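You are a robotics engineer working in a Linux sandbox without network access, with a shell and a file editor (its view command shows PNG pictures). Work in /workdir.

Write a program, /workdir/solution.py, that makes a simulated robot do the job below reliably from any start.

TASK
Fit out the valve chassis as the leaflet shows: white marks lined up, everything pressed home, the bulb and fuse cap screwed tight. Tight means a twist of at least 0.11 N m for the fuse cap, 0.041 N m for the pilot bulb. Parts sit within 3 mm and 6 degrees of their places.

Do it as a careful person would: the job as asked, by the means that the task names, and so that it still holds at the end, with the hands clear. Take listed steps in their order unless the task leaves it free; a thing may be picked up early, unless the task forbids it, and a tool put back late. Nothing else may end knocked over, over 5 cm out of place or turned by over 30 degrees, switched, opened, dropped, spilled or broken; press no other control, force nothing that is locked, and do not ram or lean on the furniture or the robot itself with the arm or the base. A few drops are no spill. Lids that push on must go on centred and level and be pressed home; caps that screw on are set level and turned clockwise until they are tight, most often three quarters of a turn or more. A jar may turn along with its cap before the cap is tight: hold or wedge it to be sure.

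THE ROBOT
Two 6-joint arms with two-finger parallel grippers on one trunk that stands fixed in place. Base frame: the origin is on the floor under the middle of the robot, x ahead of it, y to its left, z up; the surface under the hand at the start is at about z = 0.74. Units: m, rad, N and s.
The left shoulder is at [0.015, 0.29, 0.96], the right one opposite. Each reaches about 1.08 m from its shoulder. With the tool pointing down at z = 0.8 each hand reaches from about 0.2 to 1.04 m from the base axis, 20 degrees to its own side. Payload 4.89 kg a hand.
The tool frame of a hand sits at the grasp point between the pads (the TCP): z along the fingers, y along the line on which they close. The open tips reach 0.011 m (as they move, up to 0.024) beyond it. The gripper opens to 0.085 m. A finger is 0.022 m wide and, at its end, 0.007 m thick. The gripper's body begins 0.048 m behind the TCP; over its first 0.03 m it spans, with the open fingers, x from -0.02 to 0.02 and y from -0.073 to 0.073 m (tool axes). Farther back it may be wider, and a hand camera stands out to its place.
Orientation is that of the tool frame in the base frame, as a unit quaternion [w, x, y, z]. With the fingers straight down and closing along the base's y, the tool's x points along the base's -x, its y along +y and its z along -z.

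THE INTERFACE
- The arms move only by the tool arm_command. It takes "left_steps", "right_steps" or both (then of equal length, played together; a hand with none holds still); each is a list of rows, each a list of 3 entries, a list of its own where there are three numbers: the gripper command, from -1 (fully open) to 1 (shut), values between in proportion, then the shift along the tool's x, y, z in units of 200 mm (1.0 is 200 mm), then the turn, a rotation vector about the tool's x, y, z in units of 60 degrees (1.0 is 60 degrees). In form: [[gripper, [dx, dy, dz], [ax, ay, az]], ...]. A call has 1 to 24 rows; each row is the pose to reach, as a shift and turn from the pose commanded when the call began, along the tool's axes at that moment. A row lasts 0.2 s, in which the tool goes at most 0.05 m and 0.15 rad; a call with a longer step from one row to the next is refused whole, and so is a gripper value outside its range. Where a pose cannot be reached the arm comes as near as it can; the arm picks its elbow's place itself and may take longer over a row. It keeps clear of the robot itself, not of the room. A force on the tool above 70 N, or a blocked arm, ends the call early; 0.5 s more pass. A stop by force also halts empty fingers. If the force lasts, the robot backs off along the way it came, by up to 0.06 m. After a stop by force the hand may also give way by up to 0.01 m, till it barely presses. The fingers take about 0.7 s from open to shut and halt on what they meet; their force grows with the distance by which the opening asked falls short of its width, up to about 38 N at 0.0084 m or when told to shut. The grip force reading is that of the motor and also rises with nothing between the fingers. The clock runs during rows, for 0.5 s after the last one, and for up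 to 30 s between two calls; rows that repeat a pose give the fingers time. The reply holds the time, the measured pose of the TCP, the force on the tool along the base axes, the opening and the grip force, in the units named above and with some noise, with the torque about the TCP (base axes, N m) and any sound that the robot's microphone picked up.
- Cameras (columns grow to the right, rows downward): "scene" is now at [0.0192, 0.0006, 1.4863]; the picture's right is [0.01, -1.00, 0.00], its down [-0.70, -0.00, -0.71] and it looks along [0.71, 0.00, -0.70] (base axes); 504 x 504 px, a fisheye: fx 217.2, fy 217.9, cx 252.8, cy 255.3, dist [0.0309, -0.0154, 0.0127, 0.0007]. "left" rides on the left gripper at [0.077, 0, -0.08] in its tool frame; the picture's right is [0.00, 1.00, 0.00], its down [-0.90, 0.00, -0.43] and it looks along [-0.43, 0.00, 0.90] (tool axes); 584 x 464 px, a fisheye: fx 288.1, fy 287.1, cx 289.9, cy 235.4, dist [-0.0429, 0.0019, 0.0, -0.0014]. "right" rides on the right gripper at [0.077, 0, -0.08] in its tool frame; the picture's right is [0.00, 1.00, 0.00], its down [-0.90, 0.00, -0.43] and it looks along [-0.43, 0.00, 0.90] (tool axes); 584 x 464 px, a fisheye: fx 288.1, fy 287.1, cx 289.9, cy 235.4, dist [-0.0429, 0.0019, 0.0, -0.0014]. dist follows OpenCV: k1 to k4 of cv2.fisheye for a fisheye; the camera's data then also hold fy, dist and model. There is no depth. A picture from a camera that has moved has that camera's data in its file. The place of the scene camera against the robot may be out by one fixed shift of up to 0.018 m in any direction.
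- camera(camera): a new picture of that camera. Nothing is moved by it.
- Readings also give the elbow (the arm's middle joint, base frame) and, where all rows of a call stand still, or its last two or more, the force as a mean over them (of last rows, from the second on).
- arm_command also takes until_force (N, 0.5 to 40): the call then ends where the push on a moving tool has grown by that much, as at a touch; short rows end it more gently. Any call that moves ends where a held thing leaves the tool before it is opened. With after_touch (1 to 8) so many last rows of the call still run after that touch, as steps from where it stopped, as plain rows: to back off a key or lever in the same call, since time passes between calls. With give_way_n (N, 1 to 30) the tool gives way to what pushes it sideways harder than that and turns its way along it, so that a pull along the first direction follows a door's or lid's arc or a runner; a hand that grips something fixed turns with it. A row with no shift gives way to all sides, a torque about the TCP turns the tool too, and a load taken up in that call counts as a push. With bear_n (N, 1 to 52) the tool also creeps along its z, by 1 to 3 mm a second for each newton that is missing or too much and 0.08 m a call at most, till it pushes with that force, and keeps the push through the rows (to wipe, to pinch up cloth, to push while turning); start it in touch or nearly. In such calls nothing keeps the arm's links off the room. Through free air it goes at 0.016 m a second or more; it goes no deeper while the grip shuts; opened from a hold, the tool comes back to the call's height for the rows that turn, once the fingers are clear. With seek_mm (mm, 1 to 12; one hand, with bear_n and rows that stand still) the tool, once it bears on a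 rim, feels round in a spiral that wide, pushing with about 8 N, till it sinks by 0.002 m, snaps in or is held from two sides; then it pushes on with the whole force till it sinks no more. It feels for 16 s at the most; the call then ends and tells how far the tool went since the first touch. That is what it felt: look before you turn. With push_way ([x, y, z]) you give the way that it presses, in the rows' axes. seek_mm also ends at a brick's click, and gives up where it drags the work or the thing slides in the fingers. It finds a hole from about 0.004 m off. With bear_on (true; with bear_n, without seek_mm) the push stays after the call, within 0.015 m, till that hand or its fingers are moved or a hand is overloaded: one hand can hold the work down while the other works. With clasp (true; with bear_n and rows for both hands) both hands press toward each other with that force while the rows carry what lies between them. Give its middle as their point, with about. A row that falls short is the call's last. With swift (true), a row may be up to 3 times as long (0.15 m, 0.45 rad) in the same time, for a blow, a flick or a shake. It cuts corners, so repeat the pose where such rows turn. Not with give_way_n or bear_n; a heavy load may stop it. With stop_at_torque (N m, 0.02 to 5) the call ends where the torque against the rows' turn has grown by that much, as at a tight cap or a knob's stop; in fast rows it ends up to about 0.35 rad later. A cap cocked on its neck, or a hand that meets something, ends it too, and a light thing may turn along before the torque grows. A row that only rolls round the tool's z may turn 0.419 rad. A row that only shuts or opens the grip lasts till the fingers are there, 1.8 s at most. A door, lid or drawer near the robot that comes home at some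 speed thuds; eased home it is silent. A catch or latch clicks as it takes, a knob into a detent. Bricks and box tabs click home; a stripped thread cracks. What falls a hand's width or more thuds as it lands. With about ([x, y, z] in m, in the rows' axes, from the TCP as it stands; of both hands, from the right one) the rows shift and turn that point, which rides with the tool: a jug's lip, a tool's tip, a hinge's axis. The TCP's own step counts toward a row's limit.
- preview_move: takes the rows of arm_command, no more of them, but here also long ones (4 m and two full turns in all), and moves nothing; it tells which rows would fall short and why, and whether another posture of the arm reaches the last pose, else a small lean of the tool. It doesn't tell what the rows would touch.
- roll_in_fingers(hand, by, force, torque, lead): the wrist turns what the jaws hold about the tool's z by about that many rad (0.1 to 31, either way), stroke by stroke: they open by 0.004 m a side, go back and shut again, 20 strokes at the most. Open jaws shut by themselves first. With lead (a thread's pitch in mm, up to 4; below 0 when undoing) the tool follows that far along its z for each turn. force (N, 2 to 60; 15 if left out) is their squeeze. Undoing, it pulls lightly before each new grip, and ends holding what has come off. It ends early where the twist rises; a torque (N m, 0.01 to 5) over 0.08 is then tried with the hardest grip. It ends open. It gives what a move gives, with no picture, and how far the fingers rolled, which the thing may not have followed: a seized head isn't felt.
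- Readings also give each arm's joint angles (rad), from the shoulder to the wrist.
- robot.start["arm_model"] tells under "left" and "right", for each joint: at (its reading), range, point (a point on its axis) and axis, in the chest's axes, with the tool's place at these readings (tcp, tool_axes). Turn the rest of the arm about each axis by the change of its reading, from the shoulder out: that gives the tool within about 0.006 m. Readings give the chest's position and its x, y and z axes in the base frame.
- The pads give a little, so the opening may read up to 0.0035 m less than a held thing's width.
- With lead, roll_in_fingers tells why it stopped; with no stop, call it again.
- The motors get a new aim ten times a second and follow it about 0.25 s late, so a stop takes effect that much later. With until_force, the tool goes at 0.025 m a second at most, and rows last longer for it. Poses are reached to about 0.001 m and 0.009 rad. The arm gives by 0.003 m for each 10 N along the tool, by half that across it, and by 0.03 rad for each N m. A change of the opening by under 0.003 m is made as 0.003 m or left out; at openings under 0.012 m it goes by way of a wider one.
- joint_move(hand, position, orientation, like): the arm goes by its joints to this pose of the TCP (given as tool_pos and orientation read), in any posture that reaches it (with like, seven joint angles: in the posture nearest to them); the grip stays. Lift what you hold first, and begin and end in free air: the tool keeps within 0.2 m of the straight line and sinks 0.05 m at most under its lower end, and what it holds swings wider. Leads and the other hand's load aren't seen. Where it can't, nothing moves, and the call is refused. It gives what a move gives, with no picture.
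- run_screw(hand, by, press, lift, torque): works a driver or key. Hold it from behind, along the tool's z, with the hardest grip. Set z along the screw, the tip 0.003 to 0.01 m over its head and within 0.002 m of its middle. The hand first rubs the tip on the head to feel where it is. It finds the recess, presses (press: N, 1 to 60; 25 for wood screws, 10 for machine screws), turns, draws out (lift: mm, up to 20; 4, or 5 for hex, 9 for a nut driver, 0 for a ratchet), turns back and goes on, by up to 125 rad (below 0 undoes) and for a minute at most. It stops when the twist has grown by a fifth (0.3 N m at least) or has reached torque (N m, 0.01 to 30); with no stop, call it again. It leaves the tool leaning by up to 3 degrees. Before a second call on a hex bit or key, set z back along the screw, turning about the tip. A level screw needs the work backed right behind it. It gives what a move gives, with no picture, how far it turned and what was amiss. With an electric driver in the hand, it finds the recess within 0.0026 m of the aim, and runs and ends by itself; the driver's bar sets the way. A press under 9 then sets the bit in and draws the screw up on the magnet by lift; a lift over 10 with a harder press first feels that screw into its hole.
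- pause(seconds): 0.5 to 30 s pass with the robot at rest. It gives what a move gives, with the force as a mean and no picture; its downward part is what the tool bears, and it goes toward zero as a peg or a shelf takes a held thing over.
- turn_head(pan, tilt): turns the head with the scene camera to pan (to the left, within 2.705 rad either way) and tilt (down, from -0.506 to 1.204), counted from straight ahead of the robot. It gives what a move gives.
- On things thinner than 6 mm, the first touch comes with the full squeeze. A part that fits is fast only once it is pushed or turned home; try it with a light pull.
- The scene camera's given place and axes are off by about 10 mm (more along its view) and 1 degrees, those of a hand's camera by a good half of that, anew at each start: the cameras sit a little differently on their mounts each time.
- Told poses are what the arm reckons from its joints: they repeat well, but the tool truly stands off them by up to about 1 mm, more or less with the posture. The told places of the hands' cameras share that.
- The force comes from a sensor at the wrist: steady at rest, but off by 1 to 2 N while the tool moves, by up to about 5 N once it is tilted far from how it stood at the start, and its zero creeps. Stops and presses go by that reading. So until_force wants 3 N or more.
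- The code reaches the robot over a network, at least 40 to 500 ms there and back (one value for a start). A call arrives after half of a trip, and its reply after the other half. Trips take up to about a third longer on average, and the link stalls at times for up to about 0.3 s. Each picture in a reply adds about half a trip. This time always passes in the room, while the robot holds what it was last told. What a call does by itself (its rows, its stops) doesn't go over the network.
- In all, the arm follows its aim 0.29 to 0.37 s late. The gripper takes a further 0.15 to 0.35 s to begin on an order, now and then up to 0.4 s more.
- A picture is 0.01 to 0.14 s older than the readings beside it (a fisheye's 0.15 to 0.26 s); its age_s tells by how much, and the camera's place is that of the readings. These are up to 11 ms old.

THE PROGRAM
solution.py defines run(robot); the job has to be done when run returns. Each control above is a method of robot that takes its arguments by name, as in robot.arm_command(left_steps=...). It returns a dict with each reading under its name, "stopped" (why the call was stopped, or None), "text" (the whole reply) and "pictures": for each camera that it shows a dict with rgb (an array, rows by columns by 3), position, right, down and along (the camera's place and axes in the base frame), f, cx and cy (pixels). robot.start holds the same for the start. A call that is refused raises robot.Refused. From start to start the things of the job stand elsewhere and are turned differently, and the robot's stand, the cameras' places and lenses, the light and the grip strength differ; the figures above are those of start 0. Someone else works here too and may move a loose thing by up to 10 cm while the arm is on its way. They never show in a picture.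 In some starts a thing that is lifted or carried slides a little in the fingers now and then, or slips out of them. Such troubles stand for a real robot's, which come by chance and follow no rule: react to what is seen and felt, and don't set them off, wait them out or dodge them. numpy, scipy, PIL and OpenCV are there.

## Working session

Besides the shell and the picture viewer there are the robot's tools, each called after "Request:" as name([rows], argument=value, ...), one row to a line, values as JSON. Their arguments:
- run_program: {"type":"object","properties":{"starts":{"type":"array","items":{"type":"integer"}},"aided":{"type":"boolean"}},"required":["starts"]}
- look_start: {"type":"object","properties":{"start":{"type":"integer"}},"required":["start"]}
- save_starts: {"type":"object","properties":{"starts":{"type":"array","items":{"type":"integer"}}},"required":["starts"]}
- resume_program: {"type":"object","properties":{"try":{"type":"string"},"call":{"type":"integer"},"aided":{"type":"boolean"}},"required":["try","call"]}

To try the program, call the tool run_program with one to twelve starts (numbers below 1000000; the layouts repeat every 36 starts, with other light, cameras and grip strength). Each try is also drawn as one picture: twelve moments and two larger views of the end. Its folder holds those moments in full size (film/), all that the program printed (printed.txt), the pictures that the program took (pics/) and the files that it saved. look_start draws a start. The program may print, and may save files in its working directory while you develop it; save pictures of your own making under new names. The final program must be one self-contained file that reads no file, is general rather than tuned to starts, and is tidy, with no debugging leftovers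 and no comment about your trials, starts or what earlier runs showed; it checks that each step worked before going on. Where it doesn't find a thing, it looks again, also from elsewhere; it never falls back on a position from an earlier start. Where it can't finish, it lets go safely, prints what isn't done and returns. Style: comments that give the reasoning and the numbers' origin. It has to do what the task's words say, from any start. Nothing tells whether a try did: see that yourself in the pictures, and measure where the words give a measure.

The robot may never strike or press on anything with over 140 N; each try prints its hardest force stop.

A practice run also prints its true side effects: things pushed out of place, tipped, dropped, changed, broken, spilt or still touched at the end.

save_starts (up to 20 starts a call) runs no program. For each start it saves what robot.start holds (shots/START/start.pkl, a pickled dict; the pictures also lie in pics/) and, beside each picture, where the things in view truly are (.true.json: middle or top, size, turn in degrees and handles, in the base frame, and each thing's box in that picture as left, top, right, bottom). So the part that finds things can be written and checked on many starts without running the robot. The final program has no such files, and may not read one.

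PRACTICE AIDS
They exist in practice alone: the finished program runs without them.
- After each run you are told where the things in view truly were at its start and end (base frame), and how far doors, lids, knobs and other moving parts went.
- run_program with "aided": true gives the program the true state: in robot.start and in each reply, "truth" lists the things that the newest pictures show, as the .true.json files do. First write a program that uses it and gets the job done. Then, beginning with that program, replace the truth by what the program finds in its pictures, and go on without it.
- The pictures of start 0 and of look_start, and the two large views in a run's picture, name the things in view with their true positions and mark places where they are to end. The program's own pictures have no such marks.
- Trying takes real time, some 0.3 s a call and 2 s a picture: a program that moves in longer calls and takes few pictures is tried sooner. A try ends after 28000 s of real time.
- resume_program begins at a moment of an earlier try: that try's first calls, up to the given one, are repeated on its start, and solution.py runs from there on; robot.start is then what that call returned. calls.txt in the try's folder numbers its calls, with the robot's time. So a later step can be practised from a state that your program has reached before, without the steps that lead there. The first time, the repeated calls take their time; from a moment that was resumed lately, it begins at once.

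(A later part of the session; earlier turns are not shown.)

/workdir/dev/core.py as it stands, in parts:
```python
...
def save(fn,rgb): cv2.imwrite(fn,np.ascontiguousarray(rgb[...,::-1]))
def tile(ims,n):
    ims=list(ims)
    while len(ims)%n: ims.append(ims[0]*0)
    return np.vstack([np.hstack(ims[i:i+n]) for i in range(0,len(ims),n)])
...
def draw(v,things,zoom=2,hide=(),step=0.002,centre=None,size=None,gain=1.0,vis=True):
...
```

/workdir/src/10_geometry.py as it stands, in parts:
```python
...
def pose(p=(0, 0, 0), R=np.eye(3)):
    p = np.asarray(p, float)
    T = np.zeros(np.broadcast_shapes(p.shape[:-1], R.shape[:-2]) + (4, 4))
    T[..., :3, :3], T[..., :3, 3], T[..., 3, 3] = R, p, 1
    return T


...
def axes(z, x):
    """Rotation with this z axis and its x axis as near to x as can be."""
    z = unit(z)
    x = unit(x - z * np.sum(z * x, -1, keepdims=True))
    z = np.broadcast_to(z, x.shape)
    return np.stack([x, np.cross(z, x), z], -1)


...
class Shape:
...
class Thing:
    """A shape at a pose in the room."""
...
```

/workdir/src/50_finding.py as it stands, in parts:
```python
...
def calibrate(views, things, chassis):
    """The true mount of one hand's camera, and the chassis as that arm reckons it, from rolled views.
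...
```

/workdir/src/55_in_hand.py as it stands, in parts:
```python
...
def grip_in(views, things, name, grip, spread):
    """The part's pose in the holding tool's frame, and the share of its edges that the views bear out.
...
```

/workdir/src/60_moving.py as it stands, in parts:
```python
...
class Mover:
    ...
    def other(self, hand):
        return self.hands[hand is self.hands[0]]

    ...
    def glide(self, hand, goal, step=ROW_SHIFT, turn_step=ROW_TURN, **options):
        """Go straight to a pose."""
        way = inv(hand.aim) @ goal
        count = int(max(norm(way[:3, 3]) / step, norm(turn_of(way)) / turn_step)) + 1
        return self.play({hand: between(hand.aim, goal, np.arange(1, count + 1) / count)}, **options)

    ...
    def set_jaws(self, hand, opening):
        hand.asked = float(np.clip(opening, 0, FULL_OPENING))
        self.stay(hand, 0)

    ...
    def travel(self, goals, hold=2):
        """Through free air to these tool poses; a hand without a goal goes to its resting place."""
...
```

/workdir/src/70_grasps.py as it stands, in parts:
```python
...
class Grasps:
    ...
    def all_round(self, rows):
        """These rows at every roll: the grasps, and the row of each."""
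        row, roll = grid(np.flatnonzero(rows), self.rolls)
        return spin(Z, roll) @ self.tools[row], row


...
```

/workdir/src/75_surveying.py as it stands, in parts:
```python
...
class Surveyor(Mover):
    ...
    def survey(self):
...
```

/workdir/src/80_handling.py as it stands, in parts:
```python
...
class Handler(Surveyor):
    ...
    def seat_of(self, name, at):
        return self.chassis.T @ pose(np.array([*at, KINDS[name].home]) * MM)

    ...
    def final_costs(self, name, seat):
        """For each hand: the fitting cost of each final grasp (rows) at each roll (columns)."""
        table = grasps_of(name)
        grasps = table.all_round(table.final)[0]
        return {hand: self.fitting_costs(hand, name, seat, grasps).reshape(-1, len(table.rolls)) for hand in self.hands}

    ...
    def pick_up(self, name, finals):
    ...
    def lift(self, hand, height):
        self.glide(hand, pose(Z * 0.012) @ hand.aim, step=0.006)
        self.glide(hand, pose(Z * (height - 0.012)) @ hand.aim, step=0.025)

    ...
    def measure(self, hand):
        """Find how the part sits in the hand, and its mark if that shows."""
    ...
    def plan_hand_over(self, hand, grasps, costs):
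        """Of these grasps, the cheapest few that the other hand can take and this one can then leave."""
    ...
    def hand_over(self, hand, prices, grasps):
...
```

```bash
cd /workdir; df -h . | tail -1; du -sh runs; ls runs/006_start0/pics | head -5; head -8 runs/006_start0/calls.txt | cut -c1-200; du -sh runs/006_start0/pics runs/006_start0/film
cat > dev/harness.py <<'E'
"""Dev: wraps src with logging. log.txt = calls, rec/*.pkl = recorded arguments of perception functions."""
import sys, os, time, pickle, traceback, io
sys.path.insert(0,'/workdir/dev')
import core
from core import *
LOG=None; T0=time.time(); N=[0]; CELL=[None]; PICS={}
def log(*a):
    global LOG
    LOG=LOG or open('log.txt','w',buffering=1); print(*a,file=LOG)
def say(*a): log(*a); print(*a)
def brief(r,hs):
    o=''
    for h in hs:
        if h+'_tool_pos' in r: o+=' %s p%s F%s M%s w%.1f g%.0f'%(h[0],(np.array(r[h+'_tool_pos'])*1000).round(1).tolist(),np.round(r[h+'_wrist_force'],1).tolist(),np.round(r[h+'_wrist_torque'],3).tolist(),r[h+'_width']*1000,r[h+'_grip_force'])
    x=[l for l in r['text'].split('\n') if not l.startswith(('time','left_','right_','chest','head pan','stopped in')) and 'joints allow' not in l and l.strip()]
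    return o+(' STOP '+r['stopped'][:110] if r.get('stopped') else '')+(' '+str(x)[:260] if x else '')
class Proxy:
    def __init__(s,robot): s.r=robot; s.start=robot.start; s.Refused=robot.Refused; s.truth={}; s.t=0
    def __getattr__(s,name):
        f=getattr(s.r,name)
        def g(**k):
            r=f(**k); N[0]+=1; s.t=r.get('time',s.t)
            if name=='camera':
                log(N[0],'camera',k['camera']); s.seen=r.get('truth')
                p=r['pictures'][k['camera']]; PICS[id(p['rgb'])]=N[0]
            else:
                hs=[h for h in SIDE if h+'_steps' in k or k.get('hand')==h] or list(SIDE)
                log(N[0],'t%.1f'%s.t,len(k.get(hs[0]+'_steps',[])),{a:b for a,b in k.items() if not a.endswith('_steps')} or '',brief(r,hs))
            return r
        return g
class Pick(pickle.Pickler):
    def persistent_id(s,o):
        if isinstance(o,Proxy): return ('robot',)
        if isinstance(o,Shape):
            for n,v in SHAPES.items():
                if v is o: return ('shape',n)
            return ('solids',o.solids)
        if isinstance(o,np.ndarray) and o.dtype==np.uint8 and o.ndim==3: return ('jpg',cv2.imencode('.jpg',o,[cv2.IMWRITE_JPEG_QUALITY,97,cv2.IMWRITE_JPEG_SAMPLING_FACTOR,cv2.IMWRITE_JPEG_SAMPLING_FACTOR_444])[1].tobytes())
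class Unpick(pickle.Unpickler):
    def persistent_load(s,p):
        return None if p[0]=='robot' else SHAPES[p[1]] if p[0]=='shape' else Shape(*p[1]) if p[0]=='solids' else cv2.imdecode(np.frombuffer(p[1],np.uint8),1)
def dump(tag,o):
    os.makedirs('rec',exist_ok=True)
    with open('rec/%04d_%s.pkl'%(N[0],tag),'wb') as f: Pick(f).dump(o)
def load(fn): return Unpick(open(fn,'rb')).load()
def short(v):
    if isinstance(v,Hand): return v.name
    if isinstance(v,Thing): return '%s%s'%(v.name,(v.middle*1000).round(1).tolist())
    if isinstance(v,np.ndarray) and v.shape==(4,4): return '<%s z%s>'%((v[:3,3]*1000).round(1).tolist(),v[:3,2].round(3).tolist())
    if isinstance(v,np.ndarray): return str(v.round(2).tolist()) if v.size<7 else '..'
    if isinstance(v,(float,np.floating)): return '%.3g'%v
    if isinstance(v,(tuple,list)): return '('+' '.join(map(short,v))+')' if len(v)<6 else '..'
    return str(v) if isinstance(v,(str,int,bool,type(None))) else '..'
def watch(owner,name,record=False):
    f=getattr(owner,name)
    def g(*a,**k):
        t=time.process_time()
        if record: dump(name,(a,k,getattr(CELL[0].robot,'seen',None)))
        try: r=f(*a,**k)
        except Trouble as e: log('#',name,'TROUBLE',e); raise
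        log('#',name,' '.join(short(x) for x in a if isinstance(x,(Hand,Thing,str))),'->',short(r),'cpu %.1f'%(time.process_time()-t)); return r
    setattr(owner,name,g)
def instrument():
    for n in ('grip_in','mark_in','calibrate'): watch(core,n,True)
    for n in ('refresh','located'): watch(Fitter,n,True)
    for n in ('survey','pick_up','plan_pick','meeting','hand_over','make_ready','final_costs','route','show','plan_hand_over'): watch(Fitter,n)
    f=Fitter.find_missing
    def fm(s,sights,near=None):
        if near is None: dump('find_missing',(s,[x.view for x in sights]))
        n=len(s.loose); f(s,sights,near); log('# found',*[short(p) for p in s.loose[n:]])
    Fitter.find_missing=fm
def begin(robot,state=None):
    instrument(); p=Proxy(robot)
    if state:
        c=load(state); c.robot=p; N[0]=int(os.path.basename(state)[:4])
    else: c=Fitter(p)
    CELL[0]=c; return c
def start_number(): return int(os.getcwd().split('start')[-1])
E
cat > src/90_fitting.py <<'E'


class Fitter(Handler):
    pass
E
cat > solution.py <<'E'
import sys; sys.path.insert(0,'/workdir/dev')
from harness import *
def run(robot):
    c=begin(robot); c.survey(); dump('state',c); say('survey',c.robot.t,len(c.loose),'wall %.0f'%(time.time()-T0))
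    for name,at in {0:[JOB[0],JOB[7]],1:[JOB[1],JOB[4]],2:[JOB[2],JOB[9]]}[start_number()]:
        seat=c.seat_of(name,at); finals=c.final_costs(name,seat)
        h=c.pick_up(name,finals); c.measure(h); o=c.other(h); table=grasps_of(name)
        pr,g=c.plan_hand_over(h,table.all_round(table.final)[0],(finals[o].min(1,keepdims=True)+0*table.rolls).ravel())
        h=c.hand_over(h,pr,g); c.measure(h)
        c.travel({h:pose([c.chassis.T[0,3]-0.1,c.chassis.T[1,3]+0.6*SIDE[h.name],0.86],axes(-Z,-X))})
        c.glide(h,pose(-Z*0.1)@h.aim,step=0.01,until_force=5); h.part=None; c.wanted[name]-=1; c.set_jaws(h,0.085); c.lift(h,0.12)
        say(name,c.robot.t,'wall %.0f'%(time.time()-T0))
E
```

```text
/dev/vda        252G  1.9G   80G   3% /
435M	runs
000_left.json
000_left.png
000_right.json
000_right.png
000_scene.json
1 2.6 s arm_command
2 2.8 s camera
3 3.1 s camera
4 5.3 s arm_command
5 5.6 s camera
6 5.8 s camera
7 8.0 s arm_command
8 8.2 s camera
11M	runs/006_start0/pics
2.1M	runs/006_start0/film
```

Request:
run_program(starts=[0,1,2], aided=true)

```text
start 0: the program ran to its end; ended at 241 s after 125 calls; force stops 0; side effects: wj rectifier on the floor; picture: runs/013_start0/film.png
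truly, at the start (base frame, m): valve chassis middle [0.783, -0.07, 0.787], turned -90.0 degrees; long fuse middle [0.707, -0.318, 0.76], turned -90.0 degrees; rectifier valve middle [0.944, 0.36, 0.758], turned 177.0 degrees; smoothing capacitor middle [0.656, 0.335, 0.755], turned 133.0 degrees; output valve middle [0.624, 0.24, 0.755], turned 124.0 degrees; output valve middle [0.926, -0.069, 0.755], turned 142.0 degrees; small valve middle [0.761, 0.385, 0.754], turned -72.0 degrees; small valve middle [0.623, 0.14, 0.754], turned -70.0 degrees; small valve middle [0.617, 0.042, 0.754], turned 48.0 degrees; coil module middle [0.925, 0.229, 0.756], turned 70.0 degrees; coil module middle [0.932, 0.096, 0.756], turned 123.0 degrees; screening can middle [0.644, -0.154, 0.759], turned -68.0 degrees; screening can middle [0.65, -0.355, 0.759], turned 72.0 degrees; screening can middle [0.709, -0.439, 0.775], turned -14.0 degrees; pilot bulb middle [0.756, -0.265, 0.746], turned -2.0 degrees; fuse cap middle [0.926, -0.123, 0.75], turned -156.0 degrees
truly, at the end (base frame, m): valve chassis middle [0.783, -0.07, 0.787], turned -90.0 degrees; long fuse middle [0.707, -0.318, 0.76], turned -90.0 degrees; smoothing capacitor middle [0.656, 0.335, 0.755], turned 133.0 degrees; output valve middle [0.624, 0.24, 0.755], turned 124.0 degrees; output valve middle [0.926, -0.069, 0.755], turned 142.0 degrees; small valve middle [0.761, 0.385, 0.754], turned -72.0 degrees; small valve middle [0.623, 0.14, 0.754], turned -70.0 degrees; small valve middle [0.617, 0.042, 0.754], turned 48.0 degrees; coil module middle [0.681, -0.669, 0.778], turned 90.0 degrees; coil module middle [0.932, 0.096, 0.756], turned 123.0 degrees; screening can middle [0.644, -0.154, 0.759],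 turned -68.0 degrees; screening can middle [0.65, -0.355, 0.759], turned 72.0 degrees; screening can middle [0.709, -0.439, 0.775], turned -14.0 degrees; pilot bulb middle [0.756, -0.265, 0.746], turned -2.0 degrees; fuse cap middle [0.926, -0.123, 0.75], turned -156.0 degrees; bulb hood middle [0.896, -0.35, 0.75], turned 179.0 degrees
survey 76.7 19 wall 102
rectifier 162.7 wall 201
coil 241.4 wall 296

start 1: the program ran to its end; ended at 218 s after 115 calls; force stops 0; side effects: none; picture: runs/013_start1/film.png
truly, at the start (base frame, m): valve chassis middle [0.831, -0.121, 0.787], turned -90.0 degrees; long fuse middle [0.757, -0.368, 0.76], turned -90.0 degrees; rectifier valve middle [0.916, 0.363, 0.758], turned 86.0 degrees; smoothing capacitor middle [0.779, 0.342, 0.756], turned 142.0 degrees; output valve middle [0.65, 0.199, 0.755], turned -85.0 degrees; output valve middle [0.982, -0.117, 0.755], turned 122.0 degrees; small valve middle [0.658, 0.275, 0.754], turned 2.0 degrees; small valve middle [0.656, -0.1, 0.754], turned -73.0 degrees; small valve middle [0.948, 0.144, 0.754], turned -96.0 degrees; coil module middle [0.969, 0.25, 0.756], turned -109.0 degrees; coil module middle [0.988, 0.067, 0.756], turned -112.0 degrees; screening can middle [0.863, -0.514, 0.775], turned -125.0 degrees; screening can middle [0.771, -0.551, 0.759], turned -177.0 degrees; screening can middle [0.988, -0.477, 0.759], turned 33.0 degrees; pilot bulb middle [0.787, -0.321, 0.746], turned 169.0 degrees; fuse cap middle [0.917, -0.578, 0.75], turned -117.0 degrees
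truly, at the end (base frame, m): valve chassis middle [0.831, -0.121, 0.787], turned -90.0 degrees; long fuse middle [0.757, -0.368, 0.76], turned -90.0 degrees; rectifier valve middle [0.916, 0.363, 0.758], turned 86.0 degrees; smoothing capacitor middle [0.723, -0.78, 0.756], turned 172.0 degrees; output valve middle [0.65, 0.199, 0.755], turned -85.0 degrees; output valve middle [0.982, -0.117, 0.755], turned 122.0 degrees; small valve middle [0.729, -0.722, 0.778], turned -120.0 degrees; small valve middle [0.656, -0.1, 0.754], turned -73.0 degrees; coil module middle [0.969, 0.25, 0.756], turned -109.0 degrees; coil module middle [0.988, 0.067, 0.756], turned -112.0 degrees; screening can middle [0.863, -0.514, 0.775], turned -125.0 degrees; screening can middle [0.771, -0.551, 0.759], turned -177.0 degrees; screening can middle [0.988, -0.477, 0.759], turned 33.0 degrees; pilot bulb middle [0.787, -0.321, 0.746], turned 169.0 degrees; bulb hood middle [0.778, -0.417, 0.766], turned 86.0 degrees; small knob middle [0.659, -0.239, 0.749], turned -146.0 degrees
survey 61.6 19 wall 78
capacitor 146.9 wall 170
small valve 218.3 wall 254

start 2: the program crashed; ended at 134 s after 86 calls; force stops 0; side effects: wj output is still touched; picture: runs/013_start2/film.png
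truly, at the start (base frame, m): valve chassis middle [0.783, -0.02, 0.787], turned -90.0 degrees; long fuse middle [0.707, -0.268, 0.76], turned -90.0 degrees; rectifier valve middle [0.958, 0.03, 0.758], turned -68.0 degrees; smoothing capacitor middle [0.627, 0.135, 0.756], turned -163.0 degrees; output valve middle [0.649, 0.426, 0.755], turned 112.0 degrees; output valve middle [0.819, 0.464, 0.755], turned 14.0 degrees; small valve middle [0.949, 0.141, 0.754], turned 31.0 degrees; small valve middle [0.61, -0.046, 0.754], turned -150.0 degrees; small valve middle [0.625, 0.047, 0.754], turned 63.0 degrees; coil module middle [0.976, 0.37, 0.756], turned 46.0 degrees; coil module middle [0.612, 0.271, 0.756], turned -83.0 degrees; screening can middle [0.641, -0.331, 0.766], turned 129.0 degrees; screening can middle [0.678, -0.478, 0.759], turned -57.0 degrees; screening can middle [0.782, -0.232, 0.774], turned 82.0 degrees; pilot bulb middle [0.655, -0.195, 0.746], turned 170.0 degrees; fuse cap middle [0.693, -0.398, 0.766], turned 143.0 degrees
truly, at the end (base frame, m): valve chassis middle [0.783, -0.02, 0.787], turned -90.0 degrees; rectifier valve middle [0.958, 0.03, 0.758], turned -68.0 degrees; smoothing capacitor middle [0.627, 0.135, 0.756], turned -163.0 degrees; output valve middle [0.649, 0.426, 0.755], turned 112.0 degrees; output valve middle [0.651, -0.196, 0.871], turned 125.0 degrees; small valve middle [0.949, 0.141, 0.754], turned 31.0 degrees; small valve middle [0.61, -0.046, 0.754], turned -150.0 degrees; small valve middle [0.625, 0.047, 0.754], turned 63.0 degrees; coil module middle [0.976, 0.37, 0.756], turned 46.0 degrees; coil module middle [0.612, 0.271, 0.756], turned -83.0 degrees; screening can middle [0.641, -0.331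, 0.766], turned 129.0 degrees; screening can middle [0.678, -0.478, 0.759], turned -57.0 degrees; screening can middle [0.782, -0.232, 0.774], turned 82.0 degrees; pilot bulb middle [0.655, -0.195, 0.746], turned 170.0 degrees; fuse cap middle [0.693, -0.398, 0.766], turned 143.0 degrees; bulb hood middle [0.883, -0.231, 0.75], turned -145.0 degrees
survey 87.5 18 wall 108
Traceback (most recent call last):
  File "solution.py", line 7, in run
    h=c.pick_up(name,finals); c.measure(h); o=c.other(h); table=grasps_of(name)
                              ~~~~~~~~~^^^
  File "/workdir/src/80_handling.py", line 238, in measure
    raise Trouble(f"the {hand.part.name} can't be made out in the {hand.name} hand")
core.Trouble: the output valve can't be made out in the left hand
```

```bash
cd /workdir; grep -v '^# route' runs/013_start0/log.txt | grep -v 'camera' | sed -n '18,95p' | cut -c1-250; grep -h 'grip_in\|calibrate' runs/013_start*/log.txt; grep -h '^# route' runs/013*/log.txt | awk '{s+=$NF; if($NF>m)m=$NF} END{print NR,s,m}'
```

```text
29 t53.4 7   r p[784.8, -72.3, 920.7] F[-0.1, -0.1, -0.1] M[0.04, -0.01, 0.02] w85.3 g0
# calibrate chassis[784.5, -72.3, 787.2] -> (<[83.9, 1.9, -90.0] z[-0.424, 0.001, 0.906]> <[783.4, -70.1, 740.0] z[0.0, 0.0, 1.0]> [0.86, 0.85, 0.88, 0.86]) cpu 0.8
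31 t58.3 14   l p[654.6, 62.7, 917.4] F[-0.1, 0.7, 0.3] M[-0.1, 0.0, 0.01] w85.3 g0 r p[696.5, -264.7, 897.0] F[-1.6, -0.2, 0.8] M[0.03, -0.23, 0.01] w85.3 g0
34 t61.4 8   l p[709.0, 313.0, 911.1] F[0.2, -0.5, 0.6] M[0.07, -0.01, -0.02] w85.3 g0 r p[698.2, -528.9, 893.8] F[-1.2, -0.6, 1.3] M[0.05, -0.17, -0.03] w85.3 g0
37 t64.2 6   l p[849.2, 327.3, 915.8] F[-0.4, 0.1, 0.6] M[-0.02, -0.06, -0.01] w85.3 g0 r p[832.6, -548.5, 898.5] F[-1.0, -0.6, 0.1] M[0.12, -0.14, -0.02] w85.3 g0
40 t68.6 14   l p[916.2, 293.5, 913.7] F[-0.2, 0.2, 0.0] M[-0.03, -0.01, 0.01] w85.3 g0 r p[907.1, -520.4, 896.2] F[-0.1, -1.3, -1.1] M[0.19, -0.04, 0.03] w85.3 g0
43 t71.3 6   l p[896.0, 134.8, 911.4] F[0.1, 0.4, 0.1] M[-0.05, 0.03, 0.0] w85.3 g0 r p[912.1, -358.1, 891.7] F[-0.1, -2.0, -0.7] M[0.33, -0.01, 0.04] w85.3 g0
46 t73.8 5   l p[767.6, 123.3, 916.1] F[0.7, 0.3, 0.3] M[-0.03, 0.13, 0.03] w85.3 g0 r p[778.8, -353.1, 896.0] F[-0.3, -1.0, 0.1] M[0.18, -0.04, -0.01] w85.3 g0
49 t76.7 7   l p[864.3, -15.9, 907.0] F[-0.1, 0.0, 0.0] M[-0.01, 0.02, 0.01] w85.3 g0 r p[887.6, -193.3, 890.4] F[0.0, -2.0, 0.0] M[0.27, 0.01, 0.05] w85.3 g0
# found capacitor[656.7, 333.6, 756.3] coil[925.8, 231.6, 755.7] coil[931.2, 98.9, 756.2] rectifier[943.8, 359.8, 758.2] small valve[760.2, 382.1, 754.2] small valve[622.9, 138.1, 753.8] small valve[619.2, 41.3, 753.8] can[644.0, -155.8, 759.3] can[7
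# survey  -> None cpu 16.6
survey 76.7 19 wall 102
# final_costs rectifier -> .. cpu 0.6
# plan_pick rectifier[943.8, 359.8, 758.2] -> (1.34 left <[-13.3, 0.0, 37.0] z[1.0, -0.0, -0.0]> 0.052) cpu 0.4
52 t93.2 18   l p[915.1, 289.4, 809.1] F[1.7, 0.2, -1.0] M[0.02, 0.2, 0.15] w85.3 g0 r p[480.2, -500.7, 1020.6] F[-0.4, -0.1, 0.0] M[0.04, -0.06, 0.02] w85.3 g0
# found
# refresh  -> None cpu 0.1
# plan_pick rectifier[945.0, 359.5, 758.2] -> (1.33 left <[-13.3, 0.0, 37.0] z[1.0, -0.0, -0.0]> 0.052) cpu 0.1
54 t95.8 6   l p[938.6, 340.5, 840.6] F[-0.5, -0.3, 0.1] M[0.03, -0.06, 0.0] w52.4 g0 r p[480.5, -499.6, 1020.4] F[0.5, -0.4, 0.0] M[0.08, 0.08, 0.0] w85.3 g0
# found
# refresh  -> None cpu 0.1
# located rectifier[946.1, 360.2, 758.3] -> <[929.1, 311.1, 755.0] z[0.321, 0.945, 0.063]> cpu 0.2
56 t97.4 1   l p[939.8, 343.0, 810.8] F[0.1, -0.2, 0.7] M[0.02, 0.02, 0.0] w52.4 g0
57 t100.0 4 {'until_force': 6}  l p[939.5, 344.9, 770.8] F[0.1, 0.2, 0.8] M[-0.04, 0.02, 0.02] w52.4 g0
58 t101.7 1   l p[939.5, 344.8, 770.9] F[-0.1, 0.0, 1.0] M[0.02, -0.02, 0.01] w32.8 g38
59 t102.9 2   l p[940.1, 345.5, 782.5] F[0.4, 0.2, -0.5] M[-0.05, 0.07, 0.0] w32.8 g38
60 t104.4 3   l p[940.4, 345.3, 840.4] F[-0.4, 0.0, -0.7] M[-0.02, -0.05, 0.0] w32.8 g38
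# pick_up rectifier -> left cpu 0.9
# meeting left -> (<[693.9, -359.0, 863.1] z[0.842, -0.437, -0.317]> ..) cpu 0.0
61 t111.6 24   l p[682.4, -353.4, 869.7] F[1.9, -3.4, -0.2] M[0.16, 0.16, 0.23] w32.8 g38 r p[605.6, -494.0, 1007.7] F[-2.4, -0.8, 2.0] M[0.09, -0.4, -0.06] w85.3 g0
62 t114.1 8   l p[682.0, -353.6, 869.9] F[2.1, -3.4, 0.1] M[0.17, 0.2, 0.24] w32.8 g38 r p[741.0, -388.5, 835.1] F[-3.3, -0.6, 3.8] M[0.03, -0.7, -0.07] w85.3 g0
64 t116.3 5   l p[681.9, -354.1, 869.6] F[1.7, -3.5, -0.1] M[0.18, 0.16, 0.27] w32.8 g37
66 t119.1 8   l p[682.3, -354.0, 869.4] F[1.7, -3.9, 0.1] M[0.21, 0.18, 0.31] w32.8 g38
68 t121.3 5   l p[682.4, -354.0, 870.1] F[1.9, -2.9, -0.4] M[0.13, 0.12, 0.19] w32.8 g38
# show left -> (.. .. .. ..) cpu 0.6
# grip_in rectifier -> (<[-36.6, 0.7, 13.1] z[1.0, -0.004, -0.004]> 0.493) cpu 0.3
# mark_in rectifier -> None cpu 0.0
# plan_hand_over left -> (.. ..) cpu 0.3
# meeting left -> (<[779.5, -288.2, 862.8] z[0.006, -0.854, 0.521]> ..) cpu 0.0
70 t126.7 13   l p[771.2, -269.5, 863.2] F[0.3, -2.4, 0.4] M[0.27, 0.15, 0.2] w32.8 g37 r p[780.1, -377.7, 917.6] F[-1.2, -3.5, 1.9] M[0.08, -0.01, -0.17] w51.2 g0
71 t130.8 8 {'until_force': 6}  r p[780.9, -309.5, 875.6] F[-1.6, -4.1, 2.0] M[0.13, -0.04, -0.17] w51.2 g0
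72 t133.0 1   r p[781.4, -309.7, 876.0] F[0.6, -4.3, 3.0] M[0.2, -0.03, -0.17] w38.8 g38
73 t134.4 1   l p[770.9, -269.3, 863.5] F[0.0, -2.6, 0.3] M[0.24, 0.07, 0.23] w44.4 g0
74 t135.9 3   l p[730.1, -246.9, 901.0] F[0.7, -3.1, 0.1] M[0.29, 0.11, 0.23] w44.4 g0
# hand_over left -> right cpu 0.1
# meeting right -> (<[675.8, -79.4, 865.8] z[-0.482, 0.796, -0.365]> ..) cpu 0.1
75 t139.3 11   l p[646.9, -33.3, 854.4] F[0.8, -3.0, 0.9] M[0.36, 0.17, 0.16] w85.3 g0 r p[689.0, -99.8, 873.7] F[-3.1, -2.2, 3.5] M[-0.22, -0.34, -0.52] w38.8 g38
77 t141.5 5   r p[689.2, -100.0, 874.0] F[-3.0, -2.9, 3.9] M[-0.25, -0.34, -0.53] w38.8 g38
79 t143.3 8   r p[689.3, -101.2, 874.5] F[-3.1, -2.7, 4.6] M[-0.32, -0.41, -0.53] w38.8 g38 ['right hand out of reach, approached as far as the arm can: row 3 (row 3: joint 6 at its end (1 is at the shoulder); short by 0.001 m and 0.332 rad)']
81 t144.7 9   r p[689.4, -101.1, 874.4] F[-2.8, -2.5, 4.5] M[-0.33, -0.38, -0.48] w38.8 g38 ['right hand out of reach, approached as far as the arm can: row 1 (row 1: joint 6 at its end (1 is at the shoulder); short by 0.001 m and 0.332 rad)']
# show right -> (.. .. .. ..) cpu 0.3
# grip_in rectifier -> (<[-0.2, -1.7, 77.2] z[0.023, 0.022, -1.0]> 0.541) cpu 0.4
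# mark_in rectifier -> None cpu 0.0
83 t151.2 21   l p[666.9, 323.4, 947.4] F[-0.3, -1.2, 0.0] M[0.17, -0.01, 0.07] w85.3 g0 r p[639.8, -532.3, 870.4] F[-2.0, -1.5, 2.1] M[0.1, -0.31, -0.15] w38.8 g38
84 t154.4 11   l p[479.6, 499.8, 1020.1] F[-0.1, -0.3, 0.2] M[0.04, -0.01, 0.01] w85.3 g0 r p[683.1, -670.8, 858.9] F[-0.3, -0.9, 0.4] M[0.15, -0.03, 0.02] w38.8 g38
85 t157.2 10 {'until_force': 5}  r p[683.7, -670.2, 818.2] F[-0.4, -0.7, 1.4] M[0.12, -0.12, 0.02] w38.8 g38 STOP stopped in row 6 (right hand): the force on the tool changed by as much as was asked; the commanded pose now l
86 t159.3 1   r p[683.6, -670.2, 818.3] F[-0.8, -0.6, 0.8] M[0.12, -0.1, 0.03] w85.3 g0
87 t160.8 3   r p[683.3, -670.2, 830.0] F[-0.2, -0.6, 0.3] M[0.1, -0.05, -0.01] w85.3 g0
88 t162.7 5   r p[682.6, -670.0, 938.2] F[-0.1, -0.6, 0.1] M[0.08, -0.02, 0.01] w85.3 g0
rectifier 162.7 wall 201
# final_costs coil -> .. cpu 0.2
# plan_pick coil[925.8, 231.6, 755.7] -> (1.27 left <[-13.6, 0.0, 37.0] z[1.0, -0.0, -0.0]> 0.049) cpu 0.2
# plan_pick coil[931.2, 98.9, 756.2] -> (2.14 left <[-14.4, 0.0, 18.7] z[0.866, -0.0, 0.5]> 0.049) cpu 0.1
89 t167.5 17   l p[947.3, 203.6, 840.2] F[-0.9, -0.3, 0.0] M[0.04, -0.11, 0.02] w85.3 g0 r p[479.6, -500.9, 1019.8] F[-0.3, -0.4, 0.3] M[0.09, -0.06, 0.02] w85.3 g0
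# found
# refresh  -> None cpu 0.1
# plan_pick coil[924.7, 229.8, 756.1] -> (1.15 left <[-13.6, 0.0, 37.0] z[1.0, -0.0, -0.0]> 0.049) cpu 0.1
91 t171.5 13   l p[923.4, 232.9, 839.2] F[-0.1, -0.4, 0.2] M[0.05, 0.0, 0.01] w49.1 g0 r p[480.3, -499.9, 1019.8] F[-0.1, -0.6, 0.2] M[0.12, -0.03, 0.0] w85.3 g0
# found
# refresh  -> None cpu 0.1
# located coil[925.2, 230.4, 755.9] -> <[937.7, 265.8, 757.9] z[-0.321, -0.945, -0.064]> cpu 0.1
93 t173.2 1   l p[922.1, 227.9, 809.8] F[-0.3, 0.0, 0.2] M[0.0, -0.02, 0.01] w49.1 g0
94 t175.7 4 {'until_force': 6}  l p[924.4, 229.9, 769.2] F[-0.9, -0.1, -0.1] M[0.01, -0.1, 0.02] w49.1 g0
95 t178.1 1   l p[924.5, 229.8, 769.7] F[-0.7, -0.1, 0.2] M[0.03, -0.1, 0.0] w32.1 g38
96 t179.6 3   l p[924.5, 229.9, 781.6] F[-0.5, -0.3, -0.6] M[0.06, -0.06, -0.01] w32.1 g38
97 t181.2 3   l p[924.4, 229.8, 839.5] F[-0.4, -0.4, -1.2] M[0.07, -0.06, 0.0] w32.1 g38
# pick_up coil -> left cpu 0.8
# meeting left -> (<[641.8, -342.1, 859.6] z[0.085, -0.883, -0.462]> ..) cpu 0.1
# calibrate chassis[783.7, -75.6, 787.2] -> (<[60.9, 2.9, -104.6] z[-0.384, -0.0, 0.923]> <[778.6, -52.1, 740.0] z[0.0, 0.0, 1.0]> [0.15, 0.15, 0.23, 0.19]) cpu 0.7
# calibrate chassis[784.5, -72.3, 787.2] -> (<[71.5, -0.4, -76.5] z[-0.426, 0.014, 0.905]> <[782.7, -70.1, 740.0] z[0.0, 0.0, 1.0]> [0.83, 0.81, 0.8, 0.85, 0.84]) cpu 1.0
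# calibrate chassis[784.5, -72.3, 787.2] -> (<[83.9, 1.9, -90.0] z[-0.424, 0.001, 0.906]> <[783.4, -70.1, 740.0] z[0.0, 0.0, 1.0]> [0.86, 0.85, 0.88, 0.86]) cpu 0.8
# grip_in rectifier -> (<[-36.6, 0.7, 13.1] z[1.0, -0.004, -0.004]> 0.493) cpu 0.3
# grip_in rectifier -> (<[-0.2, -1.7, 77.2] z[0.023, 0.022, -1.0]> 0.541) cpu 0.4
# grip_in coil -> (<[38.4, 0.9, 15.5] z[-1.0, -0.027, -0.006]> 0.448) cpu 0.4
# grip_in coil -> (<[1.4, -0.7, 78.5] z[-0.021, -0.004, -1.0]> 0.404) cpu 0.3
# calibrate chassis[828.2, -125.2, 787.2] -> (<[87.1, -3.6, -82.1] z[-0.433, 0.008, 0.901]> <[831.4, -121.6, 740.0] z[0.0, 0.0, 1.0]> [0.86, 0.86, 0.83, 0.9]) cpu 0.8
# calibrate chassis[828.2, -125.2, 787.2] -> (<[80.0, 6.0, -87.2] z[-0.437, -0.003, 0.899]> <[830.8, -120.2, 740.0] z[0.0, 0.0, 1.0]> [0.86, 0.86, 0.88, 0.86]) cpu 0.8
# grip_in capacitor -> (<[-41.8, -0.0, 13.9] z[1.0, 0.004, -0.017]> 0.554) cpu 0.4
# grip_in capacitor -> (<[-0.4, -0.4, 82.5] z[-0.003, 0.004, -1.0]> 0.727) cpu 0.3
# grip_in small valve -> (<[23.2, -0.3, 15.0] z[-1.0, 0.007, 0.03]> 0.51) cpu 0.4
# grip_in small valve -> (<[1.3, 0.2, 72.2] z[-0.019, -0.004, -1.0]> 0.715) cpu 0.3
# calibrate chassis[785.6, -22.5, 787.2] -> (<[79.5, 4.1, -76.6] z[-0.432, -0.001, 0.902]> <[783.7, -20.4, 740.0] z[0.0, 0.0, 1.0]> [0.85, 0.85, 0.91, 0.86]) cpu 0.8
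# calibrate chassis[785.6, -22.5, 787.2] -> (<[80.1, 3.9, -84.6] z[-0.447, -0.006, 0.895]> <[779.7, -15.0, 740.0] z[0.0, 0.0, 1.0]> [0.21, 0.23, 0.25, 0.26]) cpu 0.8
# calibrate chassis[785.1, -20.1, 787.2] -> (<[78.1, 2.6, -97.8] z[-0.42, -0.003, 0.908]> <[777.6, -2.2, 740.0] z[0.0, 0.0, 1.0]> [0.19, 0.23, 0.19, 0.18, 0.19]) cpu 0.9
# calibrate chassis[785.5, -19.7, 787.2] -> (<[73.4, 1.5, -72.8] z[-0.43, -0.001, 0.903]> <[783.0, -19.9, 740.0] z[0.0, 0.0, 1.0]> [0.84, 0.81, 0.84, 0.86, 0.85]) cpu 1.0
# grip_in output valve -> (<[48.2, -1.0, 15.6] z[-0.999, -0.001, 0.036]> 0.349) cpu 0.4
# grip_in output valve -> (<[48.4, -1.2, 16.9] z[-0.997, 0.028, -0.074]> 0.331) cpu 0.4
61 2.6 0.8
```

```bash
cd /workdir; cat > dev/vgrip.py <<'E'
import sys,glob; sys.path.insert(0,'/workdir/dev')
from harness import *
ims=[]; Z_=float(os.environ.get('Z',1)); S=int(os.environ.get('S',250)); which=eval(os.environ.get('V','range(4)'))
for fn in sys.argv[1:]:
    (views,things,name,grip,spread),k,truth=load(fn); g,sup=grip_in(views,things,name,grip,spread)[:2]; print(fn,name,short(grip),short(g),'%.2f'%sup)
    for i in which:
        v=views[i]; t=Thing(name,SHAPES[name],v.holder@g); ims.append(draw(v,[t]*int(os.environ.get('D',1)),zoom=Z_,hide=v.body,step=0.003,centre=t.middle,size=(S,S),gain=1.3))
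save('tmp/a.png',tile(ims,int(os.environ.get('N',4))))
E
python dev/vgrip.py runs/013_start0/rec/*grip_in* $(ls runs/013_start2/rec/*grip_in* | head -1)
```

```text
runs/013_start0/rec/0069_grip_in.pkl rectifier <[-36.3, 0.0, 13.6] z[1.0, 0.0, -0.002]> <[-36.4, 1.5, 13.3] z[1.0, -0.027, -0.012]> 0.44
runs/013_start0/rec/0082_grip_in.pkl rectifier <[0.6, 0.0, 77.3] z[-0.002, 0.0, -1.0]> <[-0.2, -1.7, 77.2] z[0.023, 0.022, -0.999]> 0.54
runs/013_start0/rec/0105_grip_in.pkl coil <[37.4, 0.0, 13.7] z[-1.0, 0.0, -0.0]> <[38.5, 0.7, 15.6] z[-1.0, -0.025, -0.007]> 0.47
runs/013_start0/rec/0119_grip_in.pkl coil <[0.0, 0.0, 77.6] z[0.0, 0.0, -1.0]> <[1.7, -1.2, 78.4] z[-0.025, -0.001, -1.0]> 0.42
runs/013_start2/rec/0078_grip_in.pkl output valve <[46.9, 0.0, 13.1] z[-1.0, 0.0, -0.001]> <[49.8, -0.1, 14.2] z[-0.995, 0.028, 0.099]> 0.24
```

View /workdir/tmp/a.png

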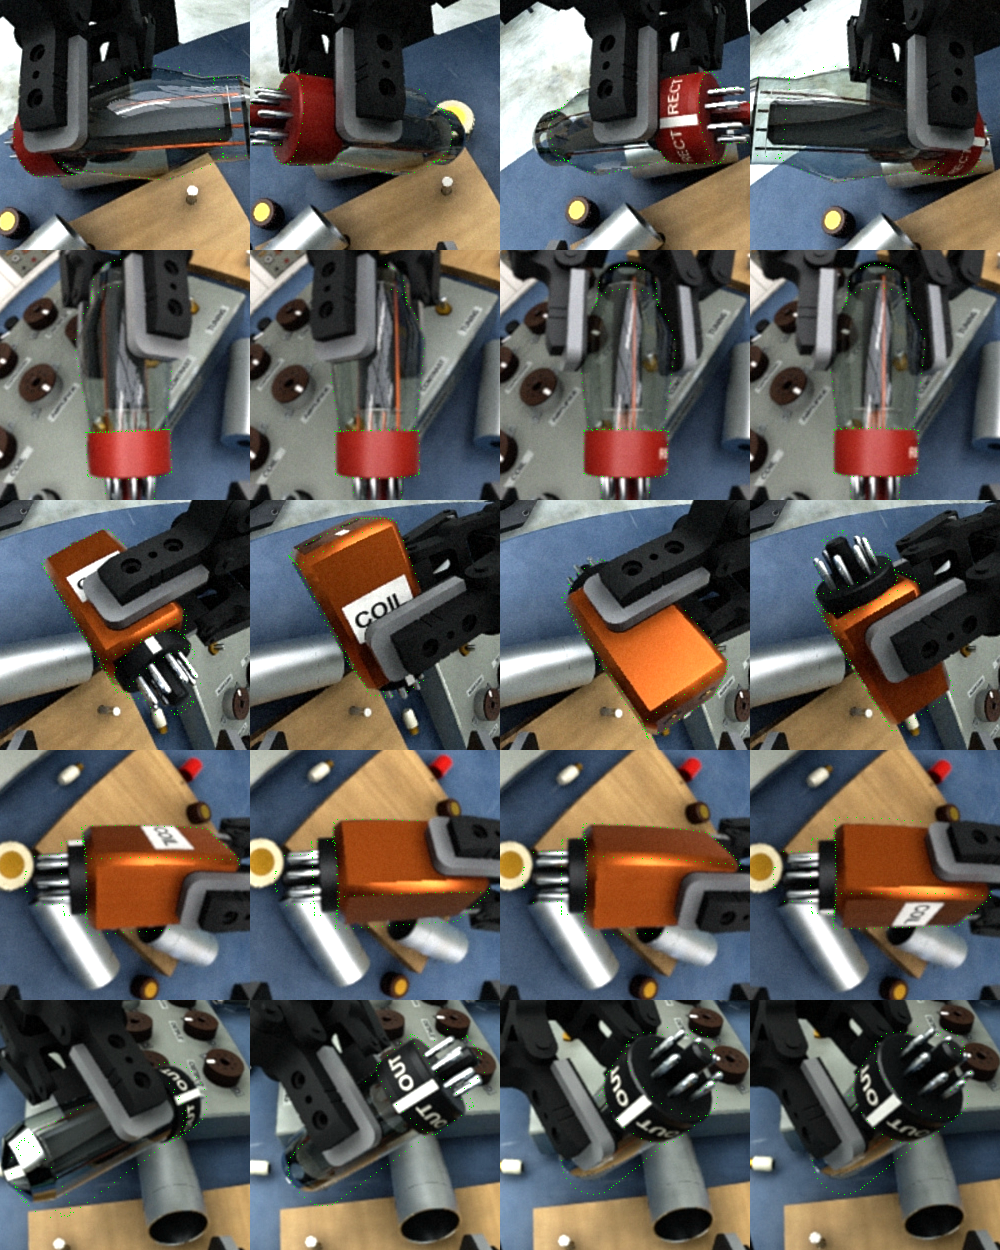

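```bash
cd /workdir; grep -v '^# route' runs/013_start0/log.txt | sed -n '1,22p' | cut -c1-200; cat > tmp/c.py <<'E'
import sys,glob; sys.path.insert(0,'/workdir/dev')
from harness import *
fs=sorted(glob.glob('runs/013_start0/rec/*calibrate*'))
(views,things,ch),k,tr=load(fs[0])
save('tmp/a.png',cv2.resize(tile([draw(v,[ch],zoom=1,step=0.001,hide=v.body) for v in views],4),None,fx=0.6,fy=0.6,interpolation=cv2.INTER_AREA))
for f in sorted(glob.glob('runs/013_start*/rec/*calibrate*')):
    (views,things,ch),k,tr=load(f); print(f,[('%.2f'%calibrate(views,things,ch)[2].mean()) for _ in range(4)])
E
python tmp/c.py
```

```text
1 t2.0 6   l p[520.0, 169.7, 1049.9] F[-0.3, -0.7, 0.2] M[0.1, -0.03, 0.03] w85.3 g0 r p[520.3, -170.0, 1049.8] F[0.9, -0.7, -1.2] M[0.13, 0.09, 0.02] w85.3 g0
2 camera left
3 camera right
4 t9.5 19   l p[775.8, -53.3, 948.3] F[-0.4, 0.0, 0.5] M[0.0, -0.04, 0.0] w85.3 g0 r p[494.3, -474.4, 1024.0] F[-0.5, 0.3, -0.6] M[-0.03, -0.05, 0.0] w85.3 g0
5 t11.2 4   l p[783.9, -74.6, 919.4] F[-0.1, 0.4, 0.5] M[-0.04, 0.0, -0.01] w85.3 g0 r p[480.8, -499.8, 1021.1] F[-0.7, 0.4, -0.3] M[-0.05, -0.1, 0.02] w85.3 g0
6 camera left
7 t13.8 7   l p[783.9, -74.8, 919.7] F[-0.8, 0.4, 0.2] M[-0.05, -0.1, 0.0] w85.3 g0
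8 camera left
9 t16.5 7   l p[783.8, -74.7, 919.6] F[-0.4, 0.3, 0.4] M[-0.05, -0.05, 0.0] w85.3 g0
10 camera left
11 t19.1 7   l p[783.9, -74.8, 919.9] F[-0.5, 0.0, 0.4] M[0.01, -0.06, 0.01] w85.3 g0
12 camera left
# calibrate chassis[783.7, -75.6, 787.2] -> (<[60.9, 2.9, -104.6] z[-0.384, -0.0, 0.923]> <[778.6, -52.1, 740.0] z[0.0, 0.0, 1.0]> [0.15, 0.15, 0.23, 0.19]) cpu 0.7
13 t25.4 19   l p[784.3, -74.0, 919.6] F[-0.2, -0.1, 0.6] M[0.01, -0.01, 0.0] w85.3 g0 r p[480.8, -499.8, 1021.2] F[-0.5, 0.2, -0.7] M[-0.01, -0.08, 0.01] w85.3 g0
14 t29.9 18   l p[784.3, -72.4, 920.2] F[-0.7, 0.2, 0.4] M[-0.04, -0.09, 0.01] w85.3 g0 r p[479.8, -500.0, 1020.1] F[0.0, -0.5, 0.9] M[0.07, 0.02, 0.03] w85.3 g0
15 camera left
16 t32.6 7   l p[784.1, -72.3, 919.9] F[-0.5, -0.3, 0.6] M[0.03, -0.06, 0.0] w85.3 g0
17 camera left
18 t35.2 7   l p[784.3, -72.4, 920.1] F[-0.2, -0.5, 0.0] M[0.07, -0.03, 0.0] w85.3 g0
19 camera left
20 t37.9 7   l p[784.2, -72.3, 919.7] F[-0.5, -0.2, 0.1] M[0.04, -0.05, -0.01] w85.3 g0
21 camera left
runs/013_start0/rec/0012_calibrate.pkl ['0.83', '0.20', '0.83', '0.83']
runs/013_start0/rec/0021_calibrate.pkl ['0.30', '0.21', '0.83', '0.83']
runs/013_start0/rec/0030_calibrate.pkl ['0.86', '0.86', '0.87', '0.86']
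runs/013_start1/rec/0012_calibrate.pkl ['0.86', '0.87', '0.86', '0.86']
runs/013_start1/rec/0020_calibrate.pkl ['0.87', '0.87', '0.87', '0.87']
runs/013_start2/rec/0012_calibrate.pkl ['0.87', '0.87', '0.87', '0.87']
runs/013_start2/rec/0021_calibrate.pkl ['0.82', '0.26', '0.20', '0.82']
runs/013_start2/rec/0030_calibrate.pkl ['0.00', '0.19', '0.85', '0.18']
runs/013_start2/rec/0039_calibrate.pkl ['0.17', '0.00', '0.20', '0.26']
```

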